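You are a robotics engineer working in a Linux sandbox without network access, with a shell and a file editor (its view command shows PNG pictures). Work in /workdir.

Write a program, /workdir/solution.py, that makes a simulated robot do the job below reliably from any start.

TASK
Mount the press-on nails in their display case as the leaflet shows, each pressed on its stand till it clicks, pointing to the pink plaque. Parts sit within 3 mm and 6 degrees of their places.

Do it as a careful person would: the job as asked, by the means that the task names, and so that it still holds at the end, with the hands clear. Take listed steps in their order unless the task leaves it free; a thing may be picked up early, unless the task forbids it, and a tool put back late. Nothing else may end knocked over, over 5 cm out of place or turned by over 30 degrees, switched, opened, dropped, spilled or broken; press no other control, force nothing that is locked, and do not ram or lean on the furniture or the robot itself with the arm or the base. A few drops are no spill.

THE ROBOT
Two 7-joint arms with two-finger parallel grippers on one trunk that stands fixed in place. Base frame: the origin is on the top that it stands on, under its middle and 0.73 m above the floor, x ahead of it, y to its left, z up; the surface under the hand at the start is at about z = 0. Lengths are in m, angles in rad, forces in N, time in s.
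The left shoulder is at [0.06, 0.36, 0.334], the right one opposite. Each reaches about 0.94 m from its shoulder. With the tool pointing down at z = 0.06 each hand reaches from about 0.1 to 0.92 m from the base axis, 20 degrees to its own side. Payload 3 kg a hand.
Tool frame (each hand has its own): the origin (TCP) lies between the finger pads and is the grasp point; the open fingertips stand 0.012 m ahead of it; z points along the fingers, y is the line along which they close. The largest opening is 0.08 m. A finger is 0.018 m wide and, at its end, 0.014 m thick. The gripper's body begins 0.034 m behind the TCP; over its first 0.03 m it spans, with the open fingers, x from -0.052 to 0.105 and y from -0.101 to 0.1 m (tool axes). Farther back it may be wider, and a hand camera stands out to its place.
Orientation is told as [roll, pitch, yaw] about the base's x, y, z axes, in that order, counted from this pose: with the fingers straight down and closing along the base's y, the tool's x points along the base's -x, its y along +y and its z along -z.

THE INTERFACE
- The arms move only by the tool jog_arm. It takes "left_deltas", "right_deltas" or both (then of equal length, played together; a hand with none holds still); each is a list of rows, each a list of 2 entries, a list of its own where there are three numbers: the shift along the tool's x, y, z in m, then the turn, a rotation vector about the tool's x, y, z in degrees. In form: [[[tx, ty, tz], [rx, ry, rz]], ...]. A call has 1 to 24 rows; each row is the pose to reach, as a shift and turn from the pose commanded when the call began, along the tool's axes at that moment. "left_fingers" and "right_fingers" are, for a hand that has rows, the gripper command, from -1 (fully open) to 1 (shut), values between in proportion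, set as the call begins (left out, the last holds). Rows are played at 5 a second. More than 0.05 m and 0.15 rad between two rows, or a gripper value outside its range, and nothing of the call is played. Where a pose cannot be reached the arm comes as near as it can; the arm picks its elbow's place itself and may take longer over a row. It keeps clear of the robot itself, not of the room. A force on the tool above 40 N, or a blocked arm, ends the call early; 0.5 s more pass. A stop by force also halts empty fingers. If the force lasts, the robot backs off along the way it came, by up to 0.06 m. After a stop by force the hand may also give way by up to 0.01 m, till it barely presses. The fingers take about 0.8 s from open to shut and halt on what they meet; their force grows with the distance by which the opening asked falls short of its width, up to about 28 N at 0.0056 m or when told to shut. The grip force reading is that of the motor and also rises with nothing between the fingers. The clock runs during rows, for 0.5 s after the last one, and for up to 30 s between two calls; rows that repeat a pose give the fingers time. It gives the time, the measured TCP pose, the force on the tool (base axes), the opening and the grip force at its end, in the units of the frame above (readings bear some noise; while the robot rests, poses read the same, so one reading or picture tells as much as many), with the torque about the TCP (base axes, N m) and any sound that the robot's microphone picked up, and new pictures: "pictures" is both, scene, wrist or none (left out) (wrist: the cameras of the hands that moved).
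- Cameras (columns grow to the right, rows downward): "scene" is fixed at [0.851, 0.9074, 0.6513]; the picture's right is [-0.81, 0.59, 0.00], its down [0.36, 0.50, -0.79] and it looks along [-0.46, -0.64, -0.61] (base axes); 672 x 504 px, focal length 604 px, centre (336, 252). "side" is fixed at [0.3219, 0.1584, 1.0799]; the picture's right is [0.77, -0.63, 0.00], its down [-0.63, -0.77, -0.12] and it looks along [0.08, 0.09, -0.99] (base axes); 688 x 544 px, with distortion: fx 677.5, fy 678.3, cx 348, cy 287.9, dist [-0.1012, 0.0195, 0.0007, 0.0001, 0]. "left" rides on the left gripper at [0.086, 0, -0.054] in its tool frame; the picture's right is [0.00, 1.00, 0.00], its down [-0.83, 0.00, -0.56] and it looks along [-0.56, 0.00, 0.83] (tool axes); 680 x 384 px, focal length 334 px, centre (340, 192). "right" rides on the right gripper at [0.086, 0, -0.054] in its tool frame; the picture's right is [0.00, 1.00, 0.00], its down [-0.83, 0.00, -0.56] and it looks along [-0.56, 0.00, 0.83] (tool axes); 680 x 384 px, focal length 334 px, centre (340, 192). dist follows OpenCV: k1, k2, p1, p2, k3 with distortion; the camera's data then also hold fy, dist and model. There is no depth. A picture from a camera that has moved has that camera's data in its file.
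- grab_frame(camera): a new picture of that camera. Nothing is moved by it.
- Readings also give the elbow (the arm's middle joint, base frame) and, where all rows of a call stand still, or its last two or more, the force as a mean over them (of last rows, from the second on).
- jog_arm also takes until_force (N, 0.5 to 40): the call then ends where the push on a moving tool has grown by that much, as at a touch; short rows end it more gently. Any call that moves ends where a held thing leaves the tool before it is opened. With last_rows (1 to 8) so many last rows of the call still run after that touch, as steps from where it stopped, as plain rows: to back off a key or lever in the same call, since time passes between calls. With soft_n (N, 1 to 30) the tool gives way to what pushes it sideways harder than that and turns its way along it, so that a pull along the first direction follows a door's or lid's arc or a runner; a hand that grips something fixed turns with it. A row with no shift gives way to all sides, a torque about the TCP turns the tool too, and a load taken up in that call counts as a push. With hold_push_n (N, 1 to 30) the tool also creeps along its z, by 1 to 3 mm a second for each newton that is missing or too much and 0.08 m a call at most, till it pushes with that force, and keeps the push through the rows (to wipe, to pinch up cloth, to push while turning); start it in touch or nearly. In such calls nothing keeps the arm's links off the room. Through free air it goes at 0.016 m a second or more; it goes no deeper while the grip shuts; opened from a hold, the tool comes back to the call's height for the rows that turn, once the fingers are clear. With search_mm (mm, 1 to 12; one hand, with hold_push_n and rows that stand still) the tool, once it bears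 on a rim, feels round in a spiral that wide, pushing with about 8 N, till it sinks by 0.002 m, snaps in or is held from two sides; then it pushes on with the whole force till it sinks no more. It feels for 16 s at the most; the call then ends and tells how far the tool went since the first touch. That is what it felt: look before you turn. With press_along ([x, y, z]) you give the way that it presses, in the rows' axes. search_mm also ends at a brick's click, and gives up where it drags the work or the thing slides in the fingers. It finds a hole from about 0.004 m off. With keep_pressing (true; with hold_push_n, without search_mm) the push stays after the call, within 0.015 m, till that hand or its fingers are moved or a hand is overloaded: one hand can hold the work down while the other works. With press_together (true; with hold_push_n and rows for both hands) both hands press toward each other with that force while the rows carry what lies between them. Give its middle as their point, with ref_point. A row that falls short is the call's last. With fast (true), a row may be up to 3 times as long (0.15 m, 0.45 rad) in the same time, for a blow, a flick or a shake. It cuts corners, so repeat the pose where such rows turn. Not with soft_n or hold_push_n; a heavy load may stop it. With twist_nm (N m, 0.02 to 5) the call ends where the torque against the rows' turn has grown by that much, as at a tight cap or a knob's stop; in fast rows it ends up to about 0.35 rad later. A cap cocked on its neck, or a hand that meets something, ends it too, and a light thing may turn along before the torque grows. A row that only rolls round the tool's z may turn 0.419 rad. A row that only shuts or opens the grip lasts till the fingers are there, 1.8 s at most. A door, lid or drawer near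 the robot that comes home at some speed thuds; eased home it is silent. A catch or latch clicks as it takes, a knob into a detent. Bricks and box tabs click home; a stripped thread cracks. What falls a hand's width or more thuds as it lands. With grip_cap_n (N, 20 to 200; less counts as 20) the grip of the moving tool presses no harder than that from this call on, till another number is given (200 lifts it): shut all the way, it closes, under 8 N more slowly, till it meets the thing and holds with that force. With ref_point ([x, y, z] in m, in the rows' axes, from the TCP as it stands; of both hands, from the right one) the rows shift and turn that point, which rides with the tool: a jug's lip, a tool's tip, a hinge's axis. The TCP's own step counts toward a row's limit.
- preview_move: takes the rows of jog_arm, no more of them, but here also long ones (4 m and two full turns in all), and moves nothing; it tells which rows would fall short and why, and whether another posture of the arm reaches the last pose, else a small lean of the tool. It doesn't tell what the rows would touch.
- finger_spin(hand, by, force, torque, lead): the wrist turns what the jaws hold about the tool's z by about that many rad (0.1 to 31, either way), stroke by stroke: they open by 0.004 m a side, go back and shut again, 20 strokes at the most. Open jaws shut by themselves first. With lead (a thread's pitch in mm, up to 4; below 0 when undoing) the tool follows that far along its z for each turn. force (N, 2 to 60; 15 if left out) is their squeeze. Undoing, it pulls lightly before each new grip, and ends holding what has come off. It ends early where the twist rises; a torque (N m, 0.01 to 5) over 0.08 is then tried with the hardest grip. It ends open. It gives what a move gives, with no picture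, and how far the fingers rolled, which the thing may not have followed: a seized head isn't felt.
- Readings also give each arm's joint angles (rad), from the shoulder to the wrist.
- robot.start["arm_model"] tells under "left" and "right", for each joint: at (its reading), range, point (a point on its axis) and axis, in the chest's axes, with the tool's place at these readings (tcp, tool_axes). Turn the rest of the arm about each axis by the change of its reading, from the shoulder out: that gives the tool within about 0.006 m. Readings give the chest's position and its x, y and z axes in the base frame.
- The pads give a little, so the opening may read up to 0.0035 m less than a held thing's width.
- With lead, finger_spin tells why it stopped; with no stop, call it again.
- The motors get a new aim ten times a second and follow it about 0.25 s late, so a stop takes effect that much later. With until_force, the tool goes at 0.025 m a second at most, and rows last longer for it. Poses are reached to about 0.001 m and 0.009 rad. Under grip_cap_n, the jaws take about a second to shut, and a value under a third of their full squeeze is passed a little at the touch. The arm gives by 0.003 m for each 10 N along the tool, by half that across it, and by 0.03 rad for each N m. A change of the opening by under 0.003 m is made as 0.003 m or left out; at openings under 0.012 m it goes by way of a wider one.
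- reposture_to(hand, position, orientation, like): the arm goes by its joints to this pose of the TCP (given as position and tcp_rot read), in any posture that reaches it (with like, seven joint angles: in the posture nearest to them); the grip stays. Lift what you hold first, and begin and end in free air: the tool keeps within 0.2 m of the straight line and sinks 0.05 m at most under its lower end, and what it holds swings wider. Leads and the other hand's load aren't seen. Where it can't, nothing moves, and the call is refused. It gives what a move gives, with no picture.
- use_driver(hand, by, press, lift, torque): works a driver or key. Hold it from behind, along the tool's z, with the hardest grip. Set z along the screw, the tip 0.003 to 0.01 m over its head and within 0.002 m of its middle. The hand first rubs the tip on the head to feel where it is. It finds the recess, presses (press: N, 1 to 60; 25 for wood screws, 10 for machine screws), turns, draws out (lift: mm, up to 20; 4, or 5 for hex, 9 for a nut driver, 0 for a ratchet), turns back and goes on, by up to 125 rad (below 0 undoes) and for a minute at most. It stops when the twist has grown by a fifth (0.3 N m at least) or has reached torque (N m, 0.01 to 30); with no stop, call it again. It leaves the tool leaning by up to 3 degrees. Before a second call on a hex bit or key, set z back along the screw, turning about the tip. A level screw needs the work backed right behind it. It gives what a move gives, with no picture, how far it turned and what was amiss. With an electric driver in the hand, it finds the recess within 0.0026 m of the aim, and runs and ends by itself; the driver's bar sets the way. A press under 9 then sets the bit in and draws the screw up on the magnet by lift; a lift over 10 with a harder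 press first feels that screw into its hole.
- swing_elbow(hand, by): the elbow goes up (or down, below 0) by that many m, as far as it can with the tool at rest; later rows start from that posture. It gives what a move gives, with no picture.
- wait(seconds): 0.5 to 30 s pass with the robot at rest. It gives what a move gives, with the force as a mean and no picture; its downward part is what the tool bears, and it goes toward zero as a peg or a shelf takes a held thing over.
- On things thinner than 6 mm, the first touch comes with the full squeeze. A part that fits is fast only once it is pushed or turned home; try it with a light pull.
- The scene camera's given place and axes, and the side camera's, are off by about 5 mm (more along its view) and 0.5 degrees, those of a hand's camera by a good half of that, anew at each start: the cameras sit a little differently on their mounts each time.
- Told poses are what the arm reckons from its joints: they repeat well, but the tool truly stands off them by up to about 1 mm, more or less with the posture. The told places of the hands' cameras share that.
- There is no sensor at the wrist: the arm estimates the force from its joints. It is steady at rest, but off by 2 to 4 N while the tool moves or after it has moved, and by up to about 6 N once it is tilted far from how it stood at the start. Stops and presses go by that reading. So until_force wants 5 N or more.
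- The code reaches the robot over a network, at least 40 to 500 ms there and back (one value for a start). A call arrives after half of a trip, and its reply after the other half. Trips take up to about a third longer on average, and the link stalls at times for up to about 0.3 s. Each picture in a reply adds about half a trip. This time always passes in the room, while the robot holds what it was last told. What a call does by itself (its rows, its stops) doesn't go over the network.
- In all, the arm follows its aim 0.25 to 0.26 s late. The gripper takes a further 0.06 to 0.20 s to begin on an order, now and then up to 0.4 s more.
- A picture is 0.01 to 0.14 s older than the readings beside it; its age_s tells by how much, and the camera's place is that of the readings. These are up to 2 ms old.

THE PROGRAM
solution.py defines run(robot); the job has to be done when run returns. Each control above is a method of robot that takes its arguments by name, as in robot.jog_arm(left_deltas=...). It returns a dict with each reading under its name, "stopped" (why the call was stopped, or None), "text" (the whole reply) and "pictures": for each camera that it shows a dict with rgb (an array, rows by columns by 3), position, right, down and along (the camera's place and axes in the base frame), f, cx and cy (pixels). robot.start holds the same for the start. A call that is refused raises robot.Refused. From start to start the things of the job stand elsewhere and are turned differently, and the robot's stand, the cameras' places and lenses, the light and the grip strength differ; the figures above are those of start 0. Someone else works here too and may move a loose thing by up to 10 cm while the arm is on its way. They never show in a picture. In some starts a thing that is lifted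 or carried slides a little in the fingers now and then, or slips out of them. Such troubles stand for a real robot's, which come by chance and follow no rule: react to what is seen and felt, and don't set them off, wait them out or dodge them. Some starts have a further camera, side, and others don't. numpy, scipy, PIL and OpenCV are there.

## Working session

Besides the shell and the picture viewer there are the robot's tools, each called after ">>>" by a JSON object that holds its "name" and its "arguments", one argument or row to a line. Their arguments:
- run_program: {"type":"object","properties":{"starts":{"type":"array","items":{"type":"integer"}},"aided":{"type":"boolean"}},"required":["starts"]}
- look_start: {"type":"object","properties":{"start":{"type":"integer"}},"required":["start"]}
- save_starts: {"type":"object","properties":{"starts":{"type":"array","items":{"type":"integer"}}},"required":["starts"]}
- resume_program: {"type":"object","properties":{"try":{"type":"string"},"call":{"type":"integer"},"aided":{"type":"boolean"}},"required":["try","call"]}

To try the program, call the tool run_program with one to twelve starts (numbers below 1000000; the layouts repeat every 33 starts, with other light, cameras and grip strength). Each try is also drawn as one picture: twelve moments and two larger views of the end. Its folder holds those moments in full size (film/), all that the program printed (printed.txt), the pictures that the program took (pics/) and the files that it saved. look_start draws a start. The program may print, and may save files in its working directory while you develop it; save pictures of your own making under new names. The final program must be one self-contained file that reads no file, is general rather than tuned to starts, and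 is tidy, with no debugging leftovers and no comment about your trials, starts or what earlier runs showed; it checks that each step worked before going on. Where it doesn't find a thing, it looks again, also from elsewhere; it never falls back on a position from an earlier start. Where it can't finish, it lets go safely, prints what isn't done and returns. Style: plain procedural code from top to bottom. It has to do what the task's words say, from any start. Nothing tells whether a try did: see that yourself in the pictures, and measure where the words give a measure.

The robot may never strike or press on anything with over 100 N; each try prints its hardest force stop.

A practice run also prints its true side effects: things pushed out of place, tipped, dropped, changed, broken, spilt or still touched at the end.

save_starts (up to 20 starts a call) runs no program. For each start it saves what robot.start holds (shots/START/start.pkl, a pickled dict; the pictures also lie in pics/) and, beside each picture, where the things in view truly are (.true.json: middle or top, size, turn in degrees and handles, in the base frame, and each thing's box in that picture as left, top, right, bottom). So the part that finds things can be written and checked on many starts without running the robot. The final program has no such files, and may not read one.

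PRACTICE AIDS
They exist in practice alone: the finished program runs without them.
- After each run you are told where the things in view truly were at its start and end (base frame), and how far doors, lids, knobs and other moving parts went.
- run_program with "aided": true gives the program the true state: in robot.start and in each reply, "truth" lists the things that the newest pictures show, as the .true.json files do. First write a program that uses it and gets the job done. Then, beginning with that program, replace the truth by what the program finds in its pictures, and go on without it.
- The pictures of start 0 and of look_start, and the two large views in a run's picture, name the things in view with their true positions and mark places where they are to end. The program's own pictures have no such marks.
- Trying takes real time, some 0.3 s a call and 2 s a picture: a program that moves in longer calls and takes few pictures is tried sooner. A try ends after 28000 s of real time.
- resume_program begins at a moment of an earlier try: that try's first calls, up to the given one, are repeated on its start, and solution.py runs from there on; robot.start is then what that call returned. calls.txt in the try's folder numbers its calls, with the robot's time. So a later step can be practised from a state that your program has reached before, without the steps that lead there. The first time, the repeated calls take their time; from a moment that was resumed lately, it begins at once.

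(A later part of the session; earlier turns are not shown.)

```bash
cd /workdir && cat src/g_job.py
```

```text
# ---------------------------------------------------------------- handling things

def close_on(plan):
    """Shut the fingers and give the opening asked; on a nail no further than needed, lest they ride up on it."""
    name, hand = plan["name"], plan["hand"]
    least = END_GRIP if by_ends(name, plan["hold"]) else width_across(name) - 0.007 if name in NAILS else 0
    stepwise = name in NAILS and plan["manner"] is rough_holds
    for asked in [*np.arange(width_of(hand) - 0.011, least + 0.003, -0.0035)] * stepwise + [least]:
        set_fingers(hand, asked)
        if width_of(hand) > asked + 0.0012:
            break
    return asked


def grip(plan):
    """Close the fingers on a thing as planned; tells whether it lay where the plan has it."""
    name, hand, hold, things = plan["name"], plan["hand"], plan["hold"], state["things"]
    log("plan", name, hand, "cost %.1f" % plan["cost"], "lean %.2f" % math.asin((plan["pose"] @ hold)[2, 0]))
    things[name] = plan["pose"]
    state["fumbles"][name] += 1
    learn_camera(hand)
    travel(hand, plan["joints"])
    set_fingers(hand, plan["opening"])
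    views = [look(hand)]
    tool = confirm(name, views) @ hold
    if difference(tool, plan["pose"] @ hold) > 0.015:
        return False
    move(hand, at(z=0.06) @ tool, at(z=0.035 if name in (*STANDS, "cover") else 0.02) @ tool, until_force=12)
    pose = confirm(name, views + [look(hand)])
    if difference(pose @ hold, tool) > 0.008:
        return False
    tool = pose @ hold
    if name in NAILS and is_upright(pose) and not is_perched(pose) and not by_ends(name, hold):
        move(hand, at(z=0.008) @ tool, step=0.005, until_force=12)
        if not touch_down(hand, 0.018):
            raise Trouble(f"there is nothing under the {name}")
    else:
        move(hand, at(z=0.015) @ tool, tool, step=0.005, until_force=12)
        if name in NAILS:
            home_in(hand, tool, 0.0008, 0.00025 if is_perched(pose) else 0.001)
    log("before grip", between(tool_of(hand), tool))
    plan["asked"] = close_on(plan)
    expected = 0.03 if by_ends(name, hold) else 0.068 if name == "cover" and is_on_side(pose) else width_across(name)
    log("after grip", between(tool_of(hand), tool), width_of(hand), "asked", plan["asked"], plan["manner"].__name__)
    misfit = plan["manner"] is holds and not -0.0045 < width_of(hand) - expected < 0.002
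    if misfit or width_of(hand) < plan["asked"] + 0.0012:
        set_fingers(hand, plan["opening"])
        forget(name)
        raise Trouble(f"the fingers didn't get the {name}")
    state["fumbles"][name] = 0
    return True


def pick(plan, tries=0):
    """Take a thing up, for so many tries at its place in the base; tells whether it is in the hand."""
    name, hand, things = plan["name"], plan["hand"], state["things"]
    if not grip(plan):
        return False
    hold = inverse(things[name]) @ tool_of(hand)
    hold = hold @ at(y=inverse(hold)[1, 3])
    state["held"] = {"hand": hand, "name": name, "opening": plan["opening"], "hold": hold, "as taken": hold,
                     "rest": things[name], "tries": tries, "asked": plan["asked"], "width": width_of(hand)}
    aim = state["aim"][hand]
    move(hand, at(z=0.012) @ aim, step=0.004)
    jog(hand, HOVER @ aim)
    return True


def carry(goals):
    """Bring the held thing above the handiest of some goals, and give that goal."""
    held = state["held"]
    planes = obstacles(held["name"], goals[0], state["things"])
    _, joints, goal = cheapest(held["hand"], goals, held["hold"], planes, held["opening"] - 0.002)
    log("carry cost %.1f" % _)
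    if joints is None:
        held["tries"] = 0
        raise Trouble(f"the place for the {held['name']} is out of reach")
    travel(held["hand"], joints)
    return goal


def let_go(hand):
    state["held"] = None
    set_fingers(hand, min(width_of(hand) + 0.008, 0.08))
    move(hand, at(z=0.02) @ state["aim"][hand], step=0.005)
    jog(hand, at(z=0.07) @ state["aim"][hand])


def table_goals(name, posture, turns=12):
    """Poses in which a thing can be left on the table in some posture."""
    return [goal for spot in free_spots(name, 0.14 if name == "cover" else 0.07)
            for goal in turned(spot @ grounded(name, posture), turns)]


def lower(goals):
    """Bring the held thing down onto the table at the handiest of some goals, and give that goal."""
    held, goal = state["held"], carry(goals)
    move(held["hand"], at(z=0.05) @ goal @ held["hold"], until_force=12)
    if not touch_down(held["hand"], 0.028):
        touch_down(held["hand"], 0.03)
    return goal


def set_down(goals=None):
    """Leave the held thing on the table, as it was taken if no goals are given, and look at it anew."""
    held = state["held"]
    state["things"][held["name"]] = lower(goals or table_goals(held["name"], held["rest"]))
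    state["held"] = None
    forget(held["name"])
    let_go(held["hand"])


def hand_over():
    """Pass the held nail to the other hand, which takes it from its top side."""
    held = state["held"]
    hand, other, name = held["hand"], OTHER[held["hand"]], held["name"]
    giving, waiting, ends = plan_meeting(hand, name, held["hold"])
    set_fingers(other, END_OPENING)
    travel(hand, giving)
    follow_route(other, waiting)
    check_hold(look(hand))
    tool = state["things"][name] @ ends
    try:
        move(other, tool @ at(z=-0.03), tool, step=0.01, until_force=12)
        set_fingers(other, END_GRIP)
        log("hand over", between(tool_of(other), tool), width_of(other))
        if not END_GRIP + 0.0007 < width_of(other) < 0.03:
            raise Trouble(f"the {other} hand didn't get the {name} nail")
        state["held"] = dict(held, hand=other, hold=ends, opening=END_OPENING, rest=np.eye(4),
                             asked=END_GRIP, width=width_of(other))
    finally:
        empty = OTHER[state["held"]["hand"]] if state["held"] else other
        set_fingers(empty, width_of(empty) + 0.012)
        jog(empty, state["aim"][empty] @ at(z=-0.09))


def drag(plan):
    """Move a lying thing along with the fingertips, set on it or behind it; the cover is rolled onto its rim."""
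    name, hand = plan["name"], plan["hand"]
    log("plan", plan["manner"].__name__, name, hand, "cost %.1f" % plan["cost"], "lean %.2f" % math.asin((plan["pose"] @ plan["hold"])[2, 0]))
    learn_camera(hand)
    travel(hand, plan["joints"])
    set_fingers(hand, 0.05)
    tool = at(*(confirm(name, [look(hand)]) - plan["pose"])[:2, 3]) @ plan["pose"] @ plan["hold"]
    shift = plan["goal"] @ inverse(plan["pose"])
    forget(name)
    set_fingers(hand, plan["opening"])
    move(hand, at(z=0.05) @ tool, at(z=0.008) @ tool, until_force=12)
    if plan["manner"] is shoves:
        move(hand, tool, step=0.002, until_force=6)
        jog(hand, shift @ tool, step=0.004, until_force=6)
    elif plan["manner"] is rolls:
        touch_down(hand, 0.014, 5)
        path = roll_path(plan["pose"], math.atan2(shift[1, 3], shift[0, 3]))
        jog(hand, *(step @ state["aim"][hand] for step in path), step=0.007, until_force=30)
    elif touch_down(hand, 0.014, 5) and tool_of(hand)[2, 3] < tool[2, 3] + 0.003:
        jog(hand, shift @ state["aim"][hand], step=0.004, hold_push_n=6, press_along=(-tool[2, :3]).tolist())
    state["last seen"][name] = at(*(tool_of(hand) - tool)[:2, 3]) @ plan["pose"]
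    jog(hand, at(z=0.02) @ state["aim"][hand], step=0.005)


def sweep_out(name, plan):
    """Set the held cover over a lying thing that no hand can reach, and draw the thing out with it."""
    hand = plan["hand"]
    lower([plan["goal"]])
    log("plan sweep", name, "cost %.1f" % plan["cost"], state["things"][name][:2, 3], plan["end"][:2, 3], "cover z", state["things"]["cover"][2, 3])
    state["things"][name], eased = plan["end"], at(z=0.001) @ state["aim"][hand]
    jog(hand, eased, plan["pull"] @ eased, step=0.007, until_force=12)
    jog(hand, at(z=0.05) @ state["aim"][hand], step=0.005)
    rise(hand, 0.16)
    set_down()
    forget(name)


def fetch(name):
    """Get a thing out of a tight spot; one that has fallen is dragged, pushed or gripped anyhow, by turns.

    Where none of that can be done, it may be a mistake of sight; if it is seen there again, it is swept out."""
    things, state["fumbles"][name] = state["things"], 0
    manners = [rough_holds, shoves] if has_fallen(name) else [holds]
    if name in STANDS and is_upright(things[name]):
        del manners[1:]
    elif name in NAILS and things[name][2, 3] < 0.008:
        manners.insert(0, rubs)
    state["fetches"][name] += 1
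    for manner in np.roll(manners, 1 - state["fetches"][name]):
        goals = ways_out(name) if manner is rubs else table_goals(name, things[name])
        plan = plan_transfer(name, goals, things, manner=manner)
        if plan["cost"] > 12 and make_way(name, goals, plan["cost"], manner):
            return
        if plan["cost"] < np.inf:
            if manner in (rubs, shoves):
                drag(plan)
            elif pick(plan):
                set_down()
            return
    if mistakes(name, things[name]) and things[name][2, 3] < 0.012:
        plan = plan_sweep(name)
    if plan["cost"] == np.inf:
        doubt(name)
        raise Trouble(f"the {name} is out of reach")
    if pick(plan):
        sweep_out(name, plan)


def take(plan, goals, tries):
    """Pick a thing up as planned or, if that is awkward, do what makes it easier; tells whether it is in the hand."""
    if plan["cost"] > (5 if tries else 9) and make_way(plan["name"], goals, plan["cost"]):
        return False
    if plan["cost"] == np.inf:
        fetch(plan["name"])
        return False
    return pick(plan, tries)


def set_upright(name):
    """Turn a fallen nail over between the hands, or raise a fallen stand so far that it tips onto its foot."""
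    goals = table_goals(name, at(pitch=0.42) if name in STANDS else state["things"][name])
    if not take(plan_transfer(name, goals, state["things"]), goals, 0):
        return
    if name in NAILS:
        hand_over()
    set_down(goals if name in STANDS else None)


def right_cover():
    """Roll the toppled cover toward its rim, once it lies where that can be done."""
    here = [state["things"]["cover"]]
    plan = plan_transfer("cover", here, state["things"], manner=rolls)
    if plan["cost"] > 7 and make_way("cover", here, plan["cost"], rolls):
        return
    if plan["cost"] == np.inf:
        doubt("cover")
        raise Trouble("there is no room to right the cover")
    drag(plan)


def slide(plan):
    """Slide the base or the rack over the table."""
    name, hand = plan["name"], plan["hand"]
    if not grip(plan):
        return
    change, before, start = plan["goal"] @ inverse(state["things"][name]), tool_of(hand), state["aim"][hand]
    end = pose_from((*(change @ start)[:2, 3], start[2, 3]), turn(2, yaw_of(change)) @ start[:3, :3])
    jog(hand, end, step=max(0.007, apart(start, end) / 22), until_force=15)
    state["things"].update(moved_to(name, tool_of(hand) @ inverse(before) @ state["things"][name]))
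    let_go(hand)


def make_way(name, goals, cost, manner=holds):
    """Move the cover, the rack or the thing itself, if that makes its way to the goals easier; tells whether it did."""
    things, best, limit, changes = state["things"], None, min(cost, 30), []
    if name in NAILS and is_on_rib(things[name]) and free_ribs():
        changes.append(("rack", small_shifts("rack")))
    if name != "cover" and plan_transfer(name, goals, without(things, "cover"), limit - 1, manner)["cost"] < limit:
        changes.append(("cover", table_goals("cover", things["cover"])))
    if manner in (holds, rolls):
        changes.append((name, table_goals(name, things[name], 1 if len(alike(name, things[name])) > 2 else 6)))
    for mover, poses in changes:
        handling, weight = 3 if mover in NAILS else 1, 1 if mover == name else 1 / 3
        for pose in poses:
            after = plan_transfer(name, goals, moved_to(mover, pose), limit - handling, manner)["cost"] + handling
            if after < limit:
                plan = plan_transfer(mover, alike(mover, pose), things, (limit - after) / weight)
                if plan["cost"] < np.inf:
                    best, limit = plan, after + weight * plan["cost"]
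    log("make way", name, "%.1f -> %.1f" % (cost, limit), best and best["name"])
    if best and best["name"] == "rack":
        slide(best)
    elif best and pick(best):
        set_down(alike(best["name"], best["goal"]))
    return best is not None


def arrange_base():
    """Slide the empty base a little if that makes its holes much easier to reach; further only if it has to be."""
    def toil(base, limit):
        things = {**without(state["things"], "cover", *STANDS), "base": base}
        things.update({name: base @ seat(index) for index, name in enumerate(STANDS)})
        total = 0
        for name in ("red", "green", "blue", "purple", "white"):
            goal = base @ place_of(name)
            planes = obstacles(name, goal, things)
            place_only = min(extra + reach(hand, goal @ hold, planes, opening - 0.002)[0]
                             for extra, hold, opening in holds(name, goal, planes) for hand in SIDE)
            total += min(plan_transfer(name, [goal], things, 7)["cost"], 7 + min(place_only, 20))
            total += min(plan_transfer(name, [goal], {**things, name: goal}, 10, touches)["cost"], 10)
            if total > limit:
                break
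        return total

    things = state["things"]
    best, limit = None, toil(things["base"], np.inf) - 5
    log("base awkwardness %.1f" % (limit + 5))
    for distance, bearable in ((0.04, 12), (0.09, 65)):
        for pose in small_shifts("base", distance) if limit > bearable else []:
            after = toil(pose, limit)
            if after < limit:
                plan = plan_transfer("base", [pose], things, 3 * (limit - after))
                if plan["cost"] < np.inf:
                    best, limit = plan, after + plan["cost"] / 3
    log("base then %.1f" % limit, best is not None)
    if best:
        slide(best)
    state["base arranged"] = not best or difference(things["base"], best["goal"]) < 0.01


# ---------------------------------------------------------------- the job

def line_up(name, place):
    """Bring the held part just above its place; gives the place and the tool's pose for it."""
    held, things = state["held"], state["things"]
    hand = held["hand"]
    goal = carry(alike(name, things["base"] @ place))
    place, planned = inverse(things["base"]) @ goal, goal @ held["hold"]
    views = [look(hand)]
    check_hold(views[0])
    tool = confirm("base", views) @ place @ held["hold"]
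    if difference(tool, planned) > 0.02:
        raise Trouble("the base or the hold isn't as planned")
    move(hand, at(z=0.07) @ tool, at(z=0.058 if name == "cover" else 0.025) @ tool, until_force=12)
    views.append(look(hand))
    check_hold(views[1])
    tool = confirm("base", views) @ place @ held["hold"]
    if name == "cover":
        move(hand, at(z=0.055) @ tool, at(z=0.016) @ tool, step=0.005, until_force=8)
    move(hand, at(z=0.017) @ tool, at(z=0.0105) @ tool, step=0.004, until_force=8)
    home_in(hand, at(z=0.0105) @ tool, 0.0004, 0.0004)
    return place, tool


def sink_in(hand, tool):
    """Lower the held part till it rests in its place; where it lands on an edge, try a little aside."""
    name, above = state["held"]["name"], state["aim"][hand]
    shifts = sorted(itertools.product(range(-4, 5), (-1, 0, 1)), key=lambda shift: math.hypot(0.6 * shift[0], shift[1]))
    for shift in shifts[:19 if name == "cover" else 11 if name in STANDS or name in state["clicked"] else 1]:
        if any(shift):
            aside = at(*turn(2, yaw_of(tool)) @ (*shift, 0) * 0.001) @ above
            move(hand, above, at(z=0.003) @ aside, aside, step=0.003)
        touch_down(hand, 0.0145, 5)
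        log("lowered", shift, between(tool_of(hand), tool))
        if tool_of(hand)[2, 3] < tool[2, 3] + 0.0032:
            return
    state["held"]["tries"] -= 1
    raise Trouble(f"the {name} doesn't go in")


def settle_cover(hand):
    """One end of the cover may still ride on the lining, so ease it along both ways and let it sink each time."""
    middle, lengthwise = at(z=0.001) @ state["aim"][hand], state["things"]["base"][:3, 0]
    state["held"] = None
    for shift in (0.0045, -0.0045):
        set_fingers(hand, width_across("cover") + 0.006)
        set_fingers(hand, 0)
        jog(hand, at(z=0.001) @ state["aim"][hand], at(*shift * lengthwise) @ middle, step=0.002, until_force=15)


def install(name, place):
    """Put the held part in its place."""
    hand = state["held"]["hand"]
    place, tool = line_up(name, place)
    sink_in(hand, tool)
    state["placed"][name] = place
    if name == "cover":
        settle_cover(hand)
    let_go(hand)
    review(hand, name)


def review(hand, name):
    """Look at the base and at the part that was just set in it."""
    note("base", state["things"]["base"])
    views = [look(hand)]
    confirm("base", views)
    check_placed(name, views)


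def press_on(name):
    """Press a nail onto its stand with the shut fingertips, harder and harder, till it clicks."""
    things = state["things"]
    plan = plan_transfer(name, [things[name]], things, manner=touches)
    if plan["cost"] > 12 and make_way(name, [things[name]], plan["cost"], touches):
        return
    if plan["cost"] == np.inf:
        raise Trouble(f"the {name} nail is out of reach")
    hand = plan["hand"]
    log("press plan", name, hand, "cost %.1f" % plan["cost"], "lean %.2f" % math.asin(plan["hold"][2, 0]), "yaw %.0f" % math.degrees(yaw_of(plan["hold"])))
    learn_camera(hand)
    travel(hand, plan["joints"])
    set_fingers(hand, plan["opening"])
    tool = confirm("base", [look(hand)]) @ place_of(name) @ plan["hold"]
    move(hand, at(z=0.05) @ tool, at(z=0.01) @ tool, until_force=8)
    home_in(hand, at(z=0.01) @ tool, 0.0006, 0.0008)
    touch_down(hand, 0.014, 5)
    touching = aim = state["aim"][hand]
    while name not in state["clicked"] and aim[2, 3] > touching[2, 3] - 0.025:
        aim = at(*0.8 * (touching - tool_of(hand))[:2, 3], -0.0022) @ aim
        reply = jog(hand, aim)
        log("press", between(tool_of(hand), tool), state["reading"][hand + "_wrist_force"], name in state["clicked"])
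        gave_way = (tool_of(hand) @ inverse(plan["hold"]))[2, 3] < ON_STAND - 0.004
        if gave_way or reply["stopped"] or reply[hand + "_wrist_force"][2] >= 31:
            break
    jog(hand, touching, at(z=0.01) @ touching, step=0.004)
    jog(hand, HOVER @ touching)
    set_fingers(hand, 0.03)
    review(hand, name)
    if name not in state["clicked"]:
        del state["placed"][name]
        raise Trouble(f"the {name} nail didn't click")
    state["inspected"] &= name != NAILS[-1]


def straighten(name):
    """Turn a nail that sits crooked on its stand, without lifting it."""
    plan = plan_transfer(name, [state["things"]["base"] @ place_of(name)], state["things"])
    state["turns"][name] += 1
    log("straighten", name, "%.1f" % plan["cost"])
    if plan["cost"] < np.inf:
        slide(plan)
    state["placed"][name], state["inspected"] = place_of(name), False


def steps_left():
    """The leaflet's steps that aren't done: what each is called, the parts that would do, and their place."""
    loose = [name for name in STANDS if name not in state["placed"]]
    mounted = state["clicked"] & set(state["placed"])
    steps = [(f"stand in hole {index + 1}", loose, seat(index)) for index in range(5) if stand_in(index) is None]
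    steps += [(f"{name} nail", [name], place_of(name)) for name in NAILS if name not in mounted]
    return steps if "cover" in state["placed"] else steps + [("cover", ["cover"], place_of("cover"))]


def work_on(names, place):
    """Do the next thing that brings one of these parts to a place in the base."""
    things, held = state["things"], state["held"]
    goals = alike(names[0], things["base"] @ place)
    if held:
        if held["name"] in names and held["tries"] > 0:
            install(held["name"], place)
        else:
            set_down()
        return
    if names[0] in state["placed"]:
        press_on(names[0])
        return
    if not is_upright(things["cover"]) and ("cover" in names or state["setbacks"] < 2):
        right_cover()
        return
    shift, twist = np.linalg.norm(between(goals[0], things[names[0]]).reshape(2, 3), axis=1)
    if names[0] in NAILS and shift < 0.004 and twist < 0.6 and state["turns"][names[0]] < 4:
        straighten(names[0])
        return
    fallen = [name for name in names if not is_upright(things[name]) or has_fallen(name) and state["fumbles"][name] > 2]
    names = [name for name in names if name not in fallen]
    if fallen and (not names or state["setbacks"] < 5 or things[fallen[0]][2, 3] > 0.023):
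        (fetch if state["fumbles"][fallen[0]] > 2 else set_upright)(fallen[0])
        return
    plan = {"cost": np.inf, "name": names[0]}
    for name in sorted(names, key=lambda name: apart(things[name], goals[0])):
        plan = min(plan, plan_transfer(name, goals, things, plan["cost"] - 0.5), key=lambda option: option["cost"])
    take(plan, goals, 3)


def back_off():
    """Bring the hands up into free air."""
    for hand in SIDE:
        rise(hand, 0.16 if is_held("cover") else 0.12)


def begin(robot):
    """The hands start over the work, so the wall is on the side away from them."""
    side = 1 if robot.start["left_position"][1] + robot.start["right_position"][1] > 0 else -1
    state.update({"robot": robot, "reading": dict(robot.start), "near": "left" if side > 0 else "right",
                  "along": np.array([1, side, 0]) / math.sqrt(2), "inward": np.array([1, -side, 0]) / math.sqrt(2),
                  "things": {}, "last seen": {}, "home": {}, "placed": {}, "held": None, "clicked": set(),
                  "ribs": {}, "base arranged": False, "inspected": True, "rng": np.random.default_rng(0),
                  "mistaken": [], "failed": [], "setbacks": 0,
                  **{kind: collections.Counter() for kind in ("fumbles", "fetches", "turns", "askew")},
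                  "mount": {hand: CAMERA for hand in SIDE}, "calibrated": set(),
                  "table tint": {hand: np.float32([0.22, 0.03, 4.8]) for hand in SIDE}})
    state["aim"] = {hand: tool_of(hand) for hand in SIDE}


def finish():
    """Leave the hands empty and clear of everything."""
    try:
        back_off()
        if state["held"]:
            set_down()
    except (Trouble, state["robot"].Refused) as trouble:
        print(trouble)
    if state["held"]:
        hand = state["held"]["hand"]
        state["held"] = None
        for _ in range(int(tool_of(hand)[2, 3] / 0.03) + 1):
            if jog(hand, at(z=-0.03) @ state["aim"][hand], step=0.002, until_force=6)["stopped"]:
                break
        set_fingers(hand, min(width_of(hand) + 0.008, 0.08))
    for hand in SIDE:
        rise(hand, 0.2)


def run(robot):
    begin(robot)
    for hand in SIDE:
        rise(hand, 0.34)
    effort = {}
    while steps_left():
        step, names, place = steps_left()[0]
        if step not in effort:
            state["setbacks"] = 0
        effort[step] = effort.get(step, 0) + 1
        if effort[step] > 70:
            break
        try:
            back_off()
            find_missing()
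            if not state["base arranged"]:
                arrange_base()
            elif state["placed"] and not state["inspected"] and not state["held"]:
                inspect_base()
            else:
                work_on(names, place)
        except (Trouble, robot.Refused) as trouble:
            print(f"{step}: {trouble}")
            log("TROUBLE", step, trouble)
            state["setbacks"] += 1
            if state["held"]:
                state["held"]["tries"] -= 1
            effort[step] += 16 if str(trouble).startswith("can't find") else 1
    finish()
    if steps_left():
        print("Not done: " + ", ".join(step for step, _, _ in steps_left()))
```

```bash
cd /workdir && cat src/c_plan.py
```

```text
# ---------------------------------------------------------------- choosing postures

HOVER = at(z=0.09)
HAND_BALLS = ARM_BALLS[ARM_BALLS[:, 0] == 6, 1:]


def finger_balls(opening):
    return np.array([[0, side * (opening / 2 + out), z, radius] for side in (1, -1)
                     for out, z, radius in ((0.007, 0.004, 0.008), (0.007, -0.005, 0.008), (0.013, -0.018, 0.012))])


def ball_gap(tools, balls, planes):
    """How far some balls that ride with the tool stay from these solids, over all the poses."""
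    return min((distance_to(planes, placed(tool, balls[:, :3])) - balls[:, 3]).min() for tool in tools)


def room_gap(hand, joints, planes):
    """For each posture, how far the arm stays from the room."""
    centres = arm_balls(hand, joints)[:, 3:]
    return (np.minimum(distance_to(planes, centres), centres[..., 2]) - ARM_BALLS[3:, 4]).min(1)


def rest_posture(hand):
    """Folded out of the other arm's way."""
    if hand == state["near"]:
        return np.array([-1.3, -0.1, 0, 2.3, 0, 0.95, -0.8])
    return np.array([0.15, -0.95, 0, 2.85, 0, 1.25, -0.6])


def awkwardness(hand, joints, planes, least_slack):
    """For each posture, how awkward it is; endless if it can't be used."""
    slack = np.minimum(joints - LOW, HIGH - joints).min(1)
    own, room = own_gap(hand, joints, rest_posture(OTHER[hand])), room_gap(hand, joints, planes)
    cost = (4 * np.maximum(0.25 - slack, 0) + 40 * np.maximum(0.035 - own, 0) + 900 * np.maximum(0.011 - own, 0)
            + 60 * np.maximum(0.015 - room, 0) + 0.5 * np.maximum(np.abs(joints[:, 4]) - 0.8, 0)
            + 0.3 * np.abs(joints[:, 2]) + 3 * np.maximum(0.8 - joints[:, 3], 0)
            + 4 * (np.abs(joints[:, 4]) > 2) * (joints[:, 3] > 2.75))
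    return np.where((slack > least_slack) & (own > -0.004) & (room > 0.003) & (joints[:, 3] > 0.62), cost, np.inf)


def usable_postures(hand, tool, planes):
    """The postures in which the arm can be sent to a tool pose, and what each costs."""
    joints = postures(hand, tool)
    joints = joints[(np.abs(joints[:, 2]) < 1.5) & (np.minimum(joints - LOW, HIGH - joints).min(1) > 0.14)]
    cost = awkwardness(hand, joints, planes, 0.14) if len(joints) else np.zeros(0)
    cost += 12 * sum(other == hand and apart(pose, tool) < 0.02 and np.trace(pose[:3, :3].T @ tool[:3, :3]) > 2.985
                     for other, pose in state["failed"])
    return joints[cost < np.inf], cost[cost < np.inf]


def reach(hand, tool, planes, opening):
    """The cost of working at a pose, and the posture from which to go down to it."""
    way = [at(z=rise) @ tool for rise in (0, 0.03, 0.06)]
    fingers = ball_gap(way, finger_balls(opening), planes)
    if fingers < 0.0005 or ball_gap(way, HAND_BALLS, planes) < 0.003:
        return np.inf, None
    high, high_cost = usable_postures(hand, HOVER @ tool, planes)
    if not len(high):
        return np.inf, None
    low = lowered(hand, high, HOVER[2, 3])
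    cost = awkwardness(hand, low, planes, 0.05) + 0.5 * high_cost + 4 * np.maximum(np.abs(low - high).max(1) - 0.3, 0)
    cost += 60 * max(0.008 - fingers, 0) + 1000 * max(0.003 - fingers, 0)
    return cost.min(), high[cost.argmin()] if cost.min() < np.inf else None


def finger_drop(tool):
    """How far the fingertips reach below the tool's origin."""
    return -(box(0.017, 0, 0, 0.0123) @ tool[2, :3]).min()


def tips_at(point, yaw, lean, gap=0.0007):
    """The tool's pose with the fingertips down to a point; if it leans, their ends pass it by this gap."""
    tool = at(*point, yaw, lean) @ DOWNWARD @ at(lean and math.copysign(0.0085, lean) - gap / lean, 0, -0.0123)
    tool[2, 3] = point[2] + finger_drop(tool)
    return tool


def width_across(name):
    """The width of a thing where it is gripped."""
    if name in NAILS:
        return 2 * points_of(name)[:, 0].max()
    return {"stand": 0.012, "cover": 0.054, "base": 0.0695, "rack": 0.004}[name.split()[0]]


def by_ends(name, hold):
    """Whether a hold has a nail's two ends between the fingers."""
    return name in NAILS and abs(hold[1, 1]) > 0.95


def holds(name, pose, planes):
    """The ways to hold a resting thing: what each costs, the tool's pose in the thing's axes, the opening before."""
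    if name in NAILS and not is_perched(pose):
        return lying_nail_holds(name, pose, planes)
    lengthwise, spare, leans = pose[:3, 0], 0.022, (0, 0.25, -0.2)
    if name in NAILS:
        grips, lengthwise, spare = [(0, at(0, 0.002, -0.003))], pose[:3, 1], 0.008
        leans = (0, 0.15, -0.15, 0.3, -0.3, 0.45, -0.42, 0.6)
    elif name in STANDS and is_upright(pose):
        grips = [(0, at(z=0.021)), (2, at(z=0.027)), (4, at(z=0.031))]
        leans = (0, 0.25, -0.25, 0.5, -0.45, 0.75, -0.7, 0.9, 1, 1.1)
    elif name in STANDS:
        grips, lengthwise, spare = [(0, at(z=0.0225))], pose[:3, 2], 0.012
        leans = (-0.42, -0.3, -0.15, 0, 0.3, 0.6)
    elif name == "cover":
        upper = at(0, 0.022 * pose[2, 1], 0.034 + 0.018 * pose[2, 2])
        grips = [(30 * abs(x), at(x) @ upper) for x in (0, -0.03, 0.03, -0.06, 0.06, -0.09, 0.09)]
        leans += (0.5, -0.45, 0.75, 1)
        spare += 0.004 * is_on_side(pose)
    elif name == "base":
        grips = [(10 * abs(x), at(x, 0, 0.009)) for x in (0, -0.05, 0.05, -0.09, 0.09)]
        leans += (0.5, -0.45)
    else:
        grips, lengthwise, spare = [(0, rib @ at(z=-0.007)) for rib in free_ribs()], pose[:3, 1], 0.013
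    found, opening = [], min(width_across(name) + spare, 0.08)
    itself = bounds(placed(pose, points_of(name)), yaw_of(pose))[None]
    for extra, grip in grips:
        point = (pose @ grip)[:3, 3]
        for yaw in math.atan2(lengthwise[1], lengthwise[0]) + np.array([0, math.pi]):
            floor = max(floor_under(placed(at(*point, yaw), (0, side * opening / 2, 0)), planes) for side in (1, -1))
            for lean in leans if floor < point[2] + 0.002 else ():
                tool = at(*point, yaw, lean) @ DOWNWARD @ at(z=-0.004)
                tool[2, 3] = max(tool[2, 3], floor + finger_drop(tool) + 0.001)
                if name != "cover" or ball_gap([tool], HAND_BALLS, itself) > 0.003:
                    found.append((extra + 3 * abs(lean), inverse(pose) @ tool, opening))
    return found


def lying_nail_holds(name, pose, planes):
    """A nail on its back is taken by its sides; face up, these lie on the ground, so its ends are better."""
    tips = floor_under(pose[:3, 3], planes) + 0.0013
    sides, ends = (*placed(pose, (0, 0.002, 0))[:2], tips), (*pose[:2, 3], tips)
    ways = [(4 * is_upright(pose), sides, yaw, width_across(name) + 0.008) for yaw in (math.pi / 2, -math.pi / 2)]
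    ways += [(0, ends, yaw, END_OPENING) for yaw in (0, math.pi) if is_upright(pose)]
    leans = (0, 0.15, -0.15, 0.3, -0.3, 0.45) if is_upright(pose) else (0, 0.15, -0.15)
    return [(extra + 6 * abs(lean), inverse(pose) @ tips_at(point, yaw_of(pose) + yaw, lean), opening)
            for extra, point, yaw, opening in ways for lean in leans]


def span(name, pose, yaw, planes):
    """The box round a lying thing along some yaw: least corner (at the fingertips' height), middle, far corner."""
    points = placed(pose, points_of(name)) @ turn(2, yaw)
    low, middle, high = np.linspace(points.min(0), points.max(0), 3)
    low[2] = max(low[2], floor_under(pose[:3, 3] + (0, 0, 0.003), planes)) + 0.0017
    return low, middle, high


def rough_holds(name, pose, planes):
    """The ways to get a small thing out of a tight spot, gripped from any side; a lying stand also by its foot."""
    best_yaw, found = math.pi / 2 * (name in NAILS and not is_upright(pose)), []
    for yaw in np.arange(0, 6.2, math.pi / 6):
        axes = turn(2, yaw_of(pose) + yaw)
        low, middle, high = span(name, pose, yaw_of(pose) + yaw, planes)
        cost = 2 * abs(math.sin(2 * yaw)) + 4 * abs(math.sin(yaw - best_yaw))
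        grips = [(1, middle[0] + shift, 0) for shift in (0.005, -0.005)]
        foot = [placed(pose, (0, 0, 0.003)) @ axes[:, 0]] if name in STANDS and abs(math.sin(yaw)) < 0.6 else []
        for along, lean in itertools.product([middle[0]] + foot, (0, 0.3, -0.3, 0.45, -0.45, 0.6)):
            grips.append((3 * abs(lean) + 50 * abs(along - middle[0]), along, lean))
        for extra, along, lean in grips:
            tool = tips_at(axes @ (along, middle[1], low[2]), yaw_of(pose) + yaw, lean)
            found.append((cost + extra, inverse(pose) @ tool, high[1] - low[1] + 0.007))
    return found


def touches(name, pose, planes):
    """The ways to set the shut fingertips, or one of the open ones, on a nail's crest, right over its stand."""
    return [(max(40 * lean, -80 * lean) + abs(math.cos(yaw)) + 30 * abs(aside),
             tips_at((0, 0.0018, 0.0039), yaw, lean, 0.0002) @ at(y=aside), max(2 * abs(aside) - 0.011, 0))
            for yaw in np.arange(0, 6.2, math.pi / 6) for lean in (0, 0.1, -0.1, 0.25, -0.25, 0.45)
            for aside in (0, 0.025, -0.025, 0.045, -0.045)]


def rubs(name, pose, planes):
    """The ways to set the shut fingertips on a lying nail so as to drag it."""
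    return [(3 * abs(lean) + 500 * short,
             inverse(pose) @ tips_at(placed(at(*pose[:3, 3], yaw), (short, 0, 0.0035)), yaw, lean), 0)
            for yaw in np.arange(0, 6.2, math.pi / 8) for lean in (0, 0.3, -0.3, 0.45, -0.45, 0.6, 0.8, 1)
            for short in ((0, 0.003) if lean > 0.5 else (0,))]


def shoves(name, pose, planes):
    """The ways to set the fingertips behind a lying thing so as to push it, each with the goal that it leads to."""
    found = []
    for way in yaw_of(pose) + np.arange(0, 6.2, math.pi / 12):
        axes, (low, middle, high) = turn(2, way), span(name, pose, way, planes)
        path = [at(*length * axes[:, 0]) for length in np.linspace(0, 0.075, 9)]
        lack = crowding(name, (path[-1] @ pose)[None, :3, 3] * (1, 1, 0), 0.09)[0]
        for (quarter, opening), lean, aside in itertools.product(
                ((0, 0.008), (2, 0.008), (0, 0), (1, 0), (2, 0), (3, 0)), (0, 0.3, 0.6, 0.9), (0, 0.004, -0.004)):
            behind = 0.013 + 0.004 * (quarter % 2) + (high[2] - low[2]) * math.tan(lean) * (quarter == 0)
            point = axes @ (low[0] - behind, middle[1] + aside, 0)
            tool = at(*point, way + quarter * math.pi / 2, lean) @ DOWNWARD @ at(z=-0.01)
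            tool[2, 3] = low[2] + finger_drop(tool)
            if ball_gap([step @ tool for step in path], finger_balls(opening), planes) > 0.001:
                cost = 60 * lack + 3 * lean + 200 * (abs(aside) + 0.008 - opening)
                found.append((cost, inverse(pose) @ tool, opening, path[-1] @ pose))
    return found


def roll_path(pose, way):
    """The shifts by which a fingertip rolls the toppled cover over its lower edge, pressing lightly, and leaves it."""
    tip = np.array((-0.007, 0, 0.054) if is_on_side(pose) else (0, 0, 0.068))
    arc = [turn(1, angle) @ tip * (0.95 + 0.025 * angle ** 2) - tip for angle in np.linspace(0, 1.35, 17)]
    return [at(*turn(2, way) @ point) for point in arc + [arc[-1] + (0.03, 0, 0)]]


def rolls(name, pose, planes):
    """The ways to set the shut fingertips on the toppled cover, by its rim, each with the goal of their path."""
    found, (inset, leans) = [], (0.012, (0.6, -0.55)) if is_on_side(pose) else (0.001, (0, 0.1, -0.1))
    for way in yaw_of(pose) + np.array([math.pi / 2, -math.pi / 2]):
        axes, (_, middle, (edge, _, height)) = turn(2, way), span(name, pose, way, planes)
        lack = crowding(name, (box(height, 0.2, 0, 0) + (edge + height, middle[1], 0)) @ axes.T, 0.06).max()
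        for aside, lean in itertools.product((0, 0.04, -0.04), leans) if axes[:, 0] @ pose[:3, 2] < 0.5 else ():
            tool = at(*axes @ (edge - inset, middle[1] + aside, height), way + math.pi * (lean < 0), lean) @ DOWNWARD
            cost = 100 * lack + 40 * abs(aside) + abs(lean - leans[0])
            found.append((cost, inverse(pose) @ tool @ at(z=-0.012), 0, roll_path(pose, way)[-1] @ pose))
    return found


def alike(name, pose):
    """The poses in which a thing is just as it is in this one."""
    return turned(pose, 1 if not is_upright(pose) else 24 if name in STANDS else 2 if name == "cover" else 1)


def cheapest(hand, poses, hold, planes, opening):
    """Of some poses of a held thing, the handiest: its cost, the posture above it and the pose."""
    return min(((*reach(hand, pose @ hold, planes, opening), pose) for pose in poses), key=lambda option: option[0])


def obstacles(name, goal, things):
    """The solids for a hand that takes a thing to a goal: neither the thing nor the stand that it goes on."""
    return solids({other: pose for other, pose in things.items()
                   if other != name and (other not in STANDS or name not in NAILS or apart(pose, goal) > 0.005)})


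def plan_transfer(name, goals, things, limit=np.inf, manner=holds):
    """The handiest way to take a thing to one of some goals, if there is one that costs less than the limit."""
    planes = obstacles(name, goals[0], things)
    later = obstacles(name, goals[0], without(things, *riders(name)))
    ways = manner(name, things[name], planes)
    if len(alike(name, things[name])) > 1:
        ways = [way for way in ways if way[1][0, 0] < 0]
    options = [(extra + 0.6 * (hand != state["near"]), hand, *way) for hand in SIDE for extra, *way in ways]
    best = {"cost": np.inf, "name": name}
    for extra, hand, hold, opening, *own_goals in sorted(options, key=lambda option: option[0]):
        if extra + 0.3 > min(best["cost"], limit):
            break
        pick, joints, pose = cheapest(hand, alike(name, things[name]), hold, planes, opening)
        if extra + pick < min(best["cost"], limit):
            put, _, goal = cheapest(hand, own_goals or goals, hold, later, opening - 0.002)
            if extra + pick + put < min(best["cost"], limit):
                best = {"cost": extra + pick + put, "name": name, "hand": hand, "hold": hold, "opening": opening,
                        "joints": joints, "pose": pose, "goal": goal, "manner": manner}
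    return best


def plan_meeting(hand, name, hold):
    """Where the two hands can face each other, with a nail's hollow side toward the hand that holds it.

    Gives that hand's posture, the other's posture a little way off, and the other's hold on the nail's ends."""
    planes, other, options = solids(without(state["things"], name)), OTHER[hand], []
    for along, height, slant in itertools.product((0.36, 0.48), (0.17, 0.28), (0, 0.4, 0.8)):
        for spin in np.arange(0.2, 6.2, math.pi / 4):
            nail = (at(*room_point(along, 0.08, height), -SIDE[state["near"]] * slant, roll=SIDE[hand] * math.pi / 2)
                    @ at(yaw=spin))
            giving, giving_cost = usable_postures(hand, nail @ hold, planes)
            for ends in turned(at(z=0.007) @ DOWNWARD, 2) if len(giving) else ():
                waiting, waiting_cost = usable_postures(other, nail @ ends @ at(z=-0.09), planes)
                taking_cost = usable_postures(other, nail @ ends, planes)[1]
                if len(waiting) and len(taking_cost):
                    options.append((giving_cost.min() + waiting_cost.min() + taking_cost.min() + 5 * height,
                                    giving[giving_cost.argmin()], waiting[waiting_cost.argmin()], ends))
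    if not options:
        raise Trouble("the hands can't meet")
    log("meeting cost %.1f" % min(option[0] for option in options))
    return min(options, key=lambda option: option[0])[1:]


def crowding(name, spots, room):
    """What some places lack of this much room for a thing, and of a fair distance from the robot and the edge."""
    feet = np.linalg.norm(spots[:, None, :2] - TRUNK_BALLS[[0, 5, 10], :2], axis=-1).min(1)
    free = distance_to(solids(without(state["things"], name)), spots)
    return (np.maximum(room - free, 0) + np.maximum(0.3 - feet, 0) / 2
            + 3 * np.maximum(TABLE_EDGE + 0.1 - spots @ state["inward"], 0))


def clearance(points, planes):
    """How far some points on the table stay from these solids and from the arms' feet."""
    feet = np.linalg.norm(points[:, None, :2] - FEET[:, :2], axis=-1) - FEET[:, 2]
    return min(distance_to(planes, points).min(), feet.min())


def plan_sweep(name):
    """How to set one end of the cover down over a lying thing, and the pull that takes that to a roomier place."""
    things, pose, options = state["things"], state["things"][name], []
    planes, best = solids(without(things, name, "cover")), {"cost": np.inf}
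    rim = np.array([[x, y, 0.005] for x in np.linspace(-0.105, 0.105, 18) for y in (-0.027, 0, 0.027)])
    pulls = np.array([pull for pull in rings((0.04, 0), (0.07, 0), (0.13, 0))[::2] if pull[0] > -0.001])
    for way in np.arange(0, 6.2, math.pi / 24):
        low, middle, high = span(name, pose, way, planes)
        start, slack = at(yaw=way) @ at(low[0] + 0.097, middle[1]), 0.024 - high[1] + middle[1]
        shifts = (pulls - pulls.clip(-slack, slack) * (0, 1, 0)) @ turn(2, -way)
        lack = crowding(name, (pose[:3, 3] + [*shifts, (0, 0, 0)]) * (1, 1, 0), 0.05)
        for pull, shift, left in zip(pulls @ turn(2, -way), shifts, lack):
            swept = (placed(start, rim) + np.linspace(0 * pull, pull, 12)[:, None]).reshape(-1, 3)
            if slack > 0.004 and left < lack[-1] - 0.01 and clearance(swept, planes) > 0.004:
                options.append((200 * left, start, at(*pull), at(*shift) @ pose))
    for extra, start, pull, end in sorted(options, key=lambda option: option[0])[:60]:
        plan = plan_transfer("cover", alike("cover", start), things, best["cost"] - extra)
        if plan["cost"] < np.inf:
            plan["cost"] += extra + reach(plan["hand"], pull @ plan["goal"] @ plan["hold"], planes, 0.056)[0]
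            best = min(best, dict(plan, pull=pull, end=end), key=lambda option: option["cost"])
    return best


def ways_out(name):
    """The roomiest of the poses to which a lying nail can be dragged."""
    pose, shifts = state["things"][name], rings((0.07, 0))
    paths = pose[:3, 3] + (0, 0, 0.004) + np.linspace(0.2 * shifts, shifts, 12)
    gap = distance_to(solids(without(state["things"], name)), paths).min(0)
    lack = crowding(name, paths[-1] * (1, 1, 0), 0.09) + 10 * np.maximum(0.012 - gap, 0)
    return [at(*shift) @ pose for shift in shifts[lack < lack.min() + 0.025]]


def free_spots(name, room):
    """Places on the table this far from everything else: near the thing, near the base and between the arms."""
    things, found = state["things"], []
    spots = np.array([room_point(along, inward, 0.005) for along in np.arange(0.05, 0.85, 0.04)
                      for inward in np.arange(TABLE_EDGE + 0.14, 0.32, 0.04)])
    lack = crowding(name, spots, room)
    for middle in (things[name][:3, 3], things.get("base", things[name])[:3, 3], (0.4, 0, 0), (0.4, 0, 0)):
        spot = spots[(10 * lack + np.linalg.norm(spots - middle, axis=1)).argmin()]
        found.append(at(*spot[:2]))
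        lack[np.linalg.norm(spots - spot, axis=1) < 0.09] = np.inf
    return found


def riders(name):
    """The nails that go with a thing when it is slid."""
    things = state["things"]
    return [nail for nail in NAILS if name == "rack" and nail in things and is_on_rib(things[nail])]


def moved_to(name, pose):
    """The things as they would be with one of them elsewhere."""
    things = state["things"]
    return {**things, **{other: pose @ inverse(things[name]) @ things[other] for other in [name] + riders(name)}}


def is_on_rib(pose):
    return abs(pose[2, 3] - ON_RIB) < 0.004


def is_perched(pose):
    """Whether a nail rests on a rib or on a stand."""
    return is_on_rib(pose) or abs(pose[2, 3] - ON_STAND) < 0.005


def has_fallen(name):
    """Whether a stand or a nail has left its first place and lies about."""
    return name in state["last seen"] and (name in STANDS or name in NAILS and not is_perched(state["things"][name]))


def small_shifts(name, distance=0.04):
    """Poses to which the base or the rack can be slid while staying this close to where it was found."""
    home, things = state["home"][name], state["things"]
    others = solids(without(things, name, *riders("rack")))
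    rim = points_of(name) * (1, 1, 0) + (0, 0, 0.005)
    poses = [at(distance * math.cos(way), distance * math.sin(way)) @ home @ at(yaw=yaw)
             for yaw in (0, 0.22, -0.22, 0.42, -0.42) for way in np.arange(0, 6.2, math.pi / 4)]
    poses += [home @ at(yaw=yaw) for yaw in (0.42, -0.42)]
    needed = min(0.008, clearance(placed(things[name], rim), others) - 0.001)

    def gap(pose, share):
        return clearance(placed(things[name] @ nudge(share * between(things[name], pose)), rim), others)

    return [pose for pose in poses if all(gap(pose, share) > needed for share in (0.35, 0.7, 1))]
```

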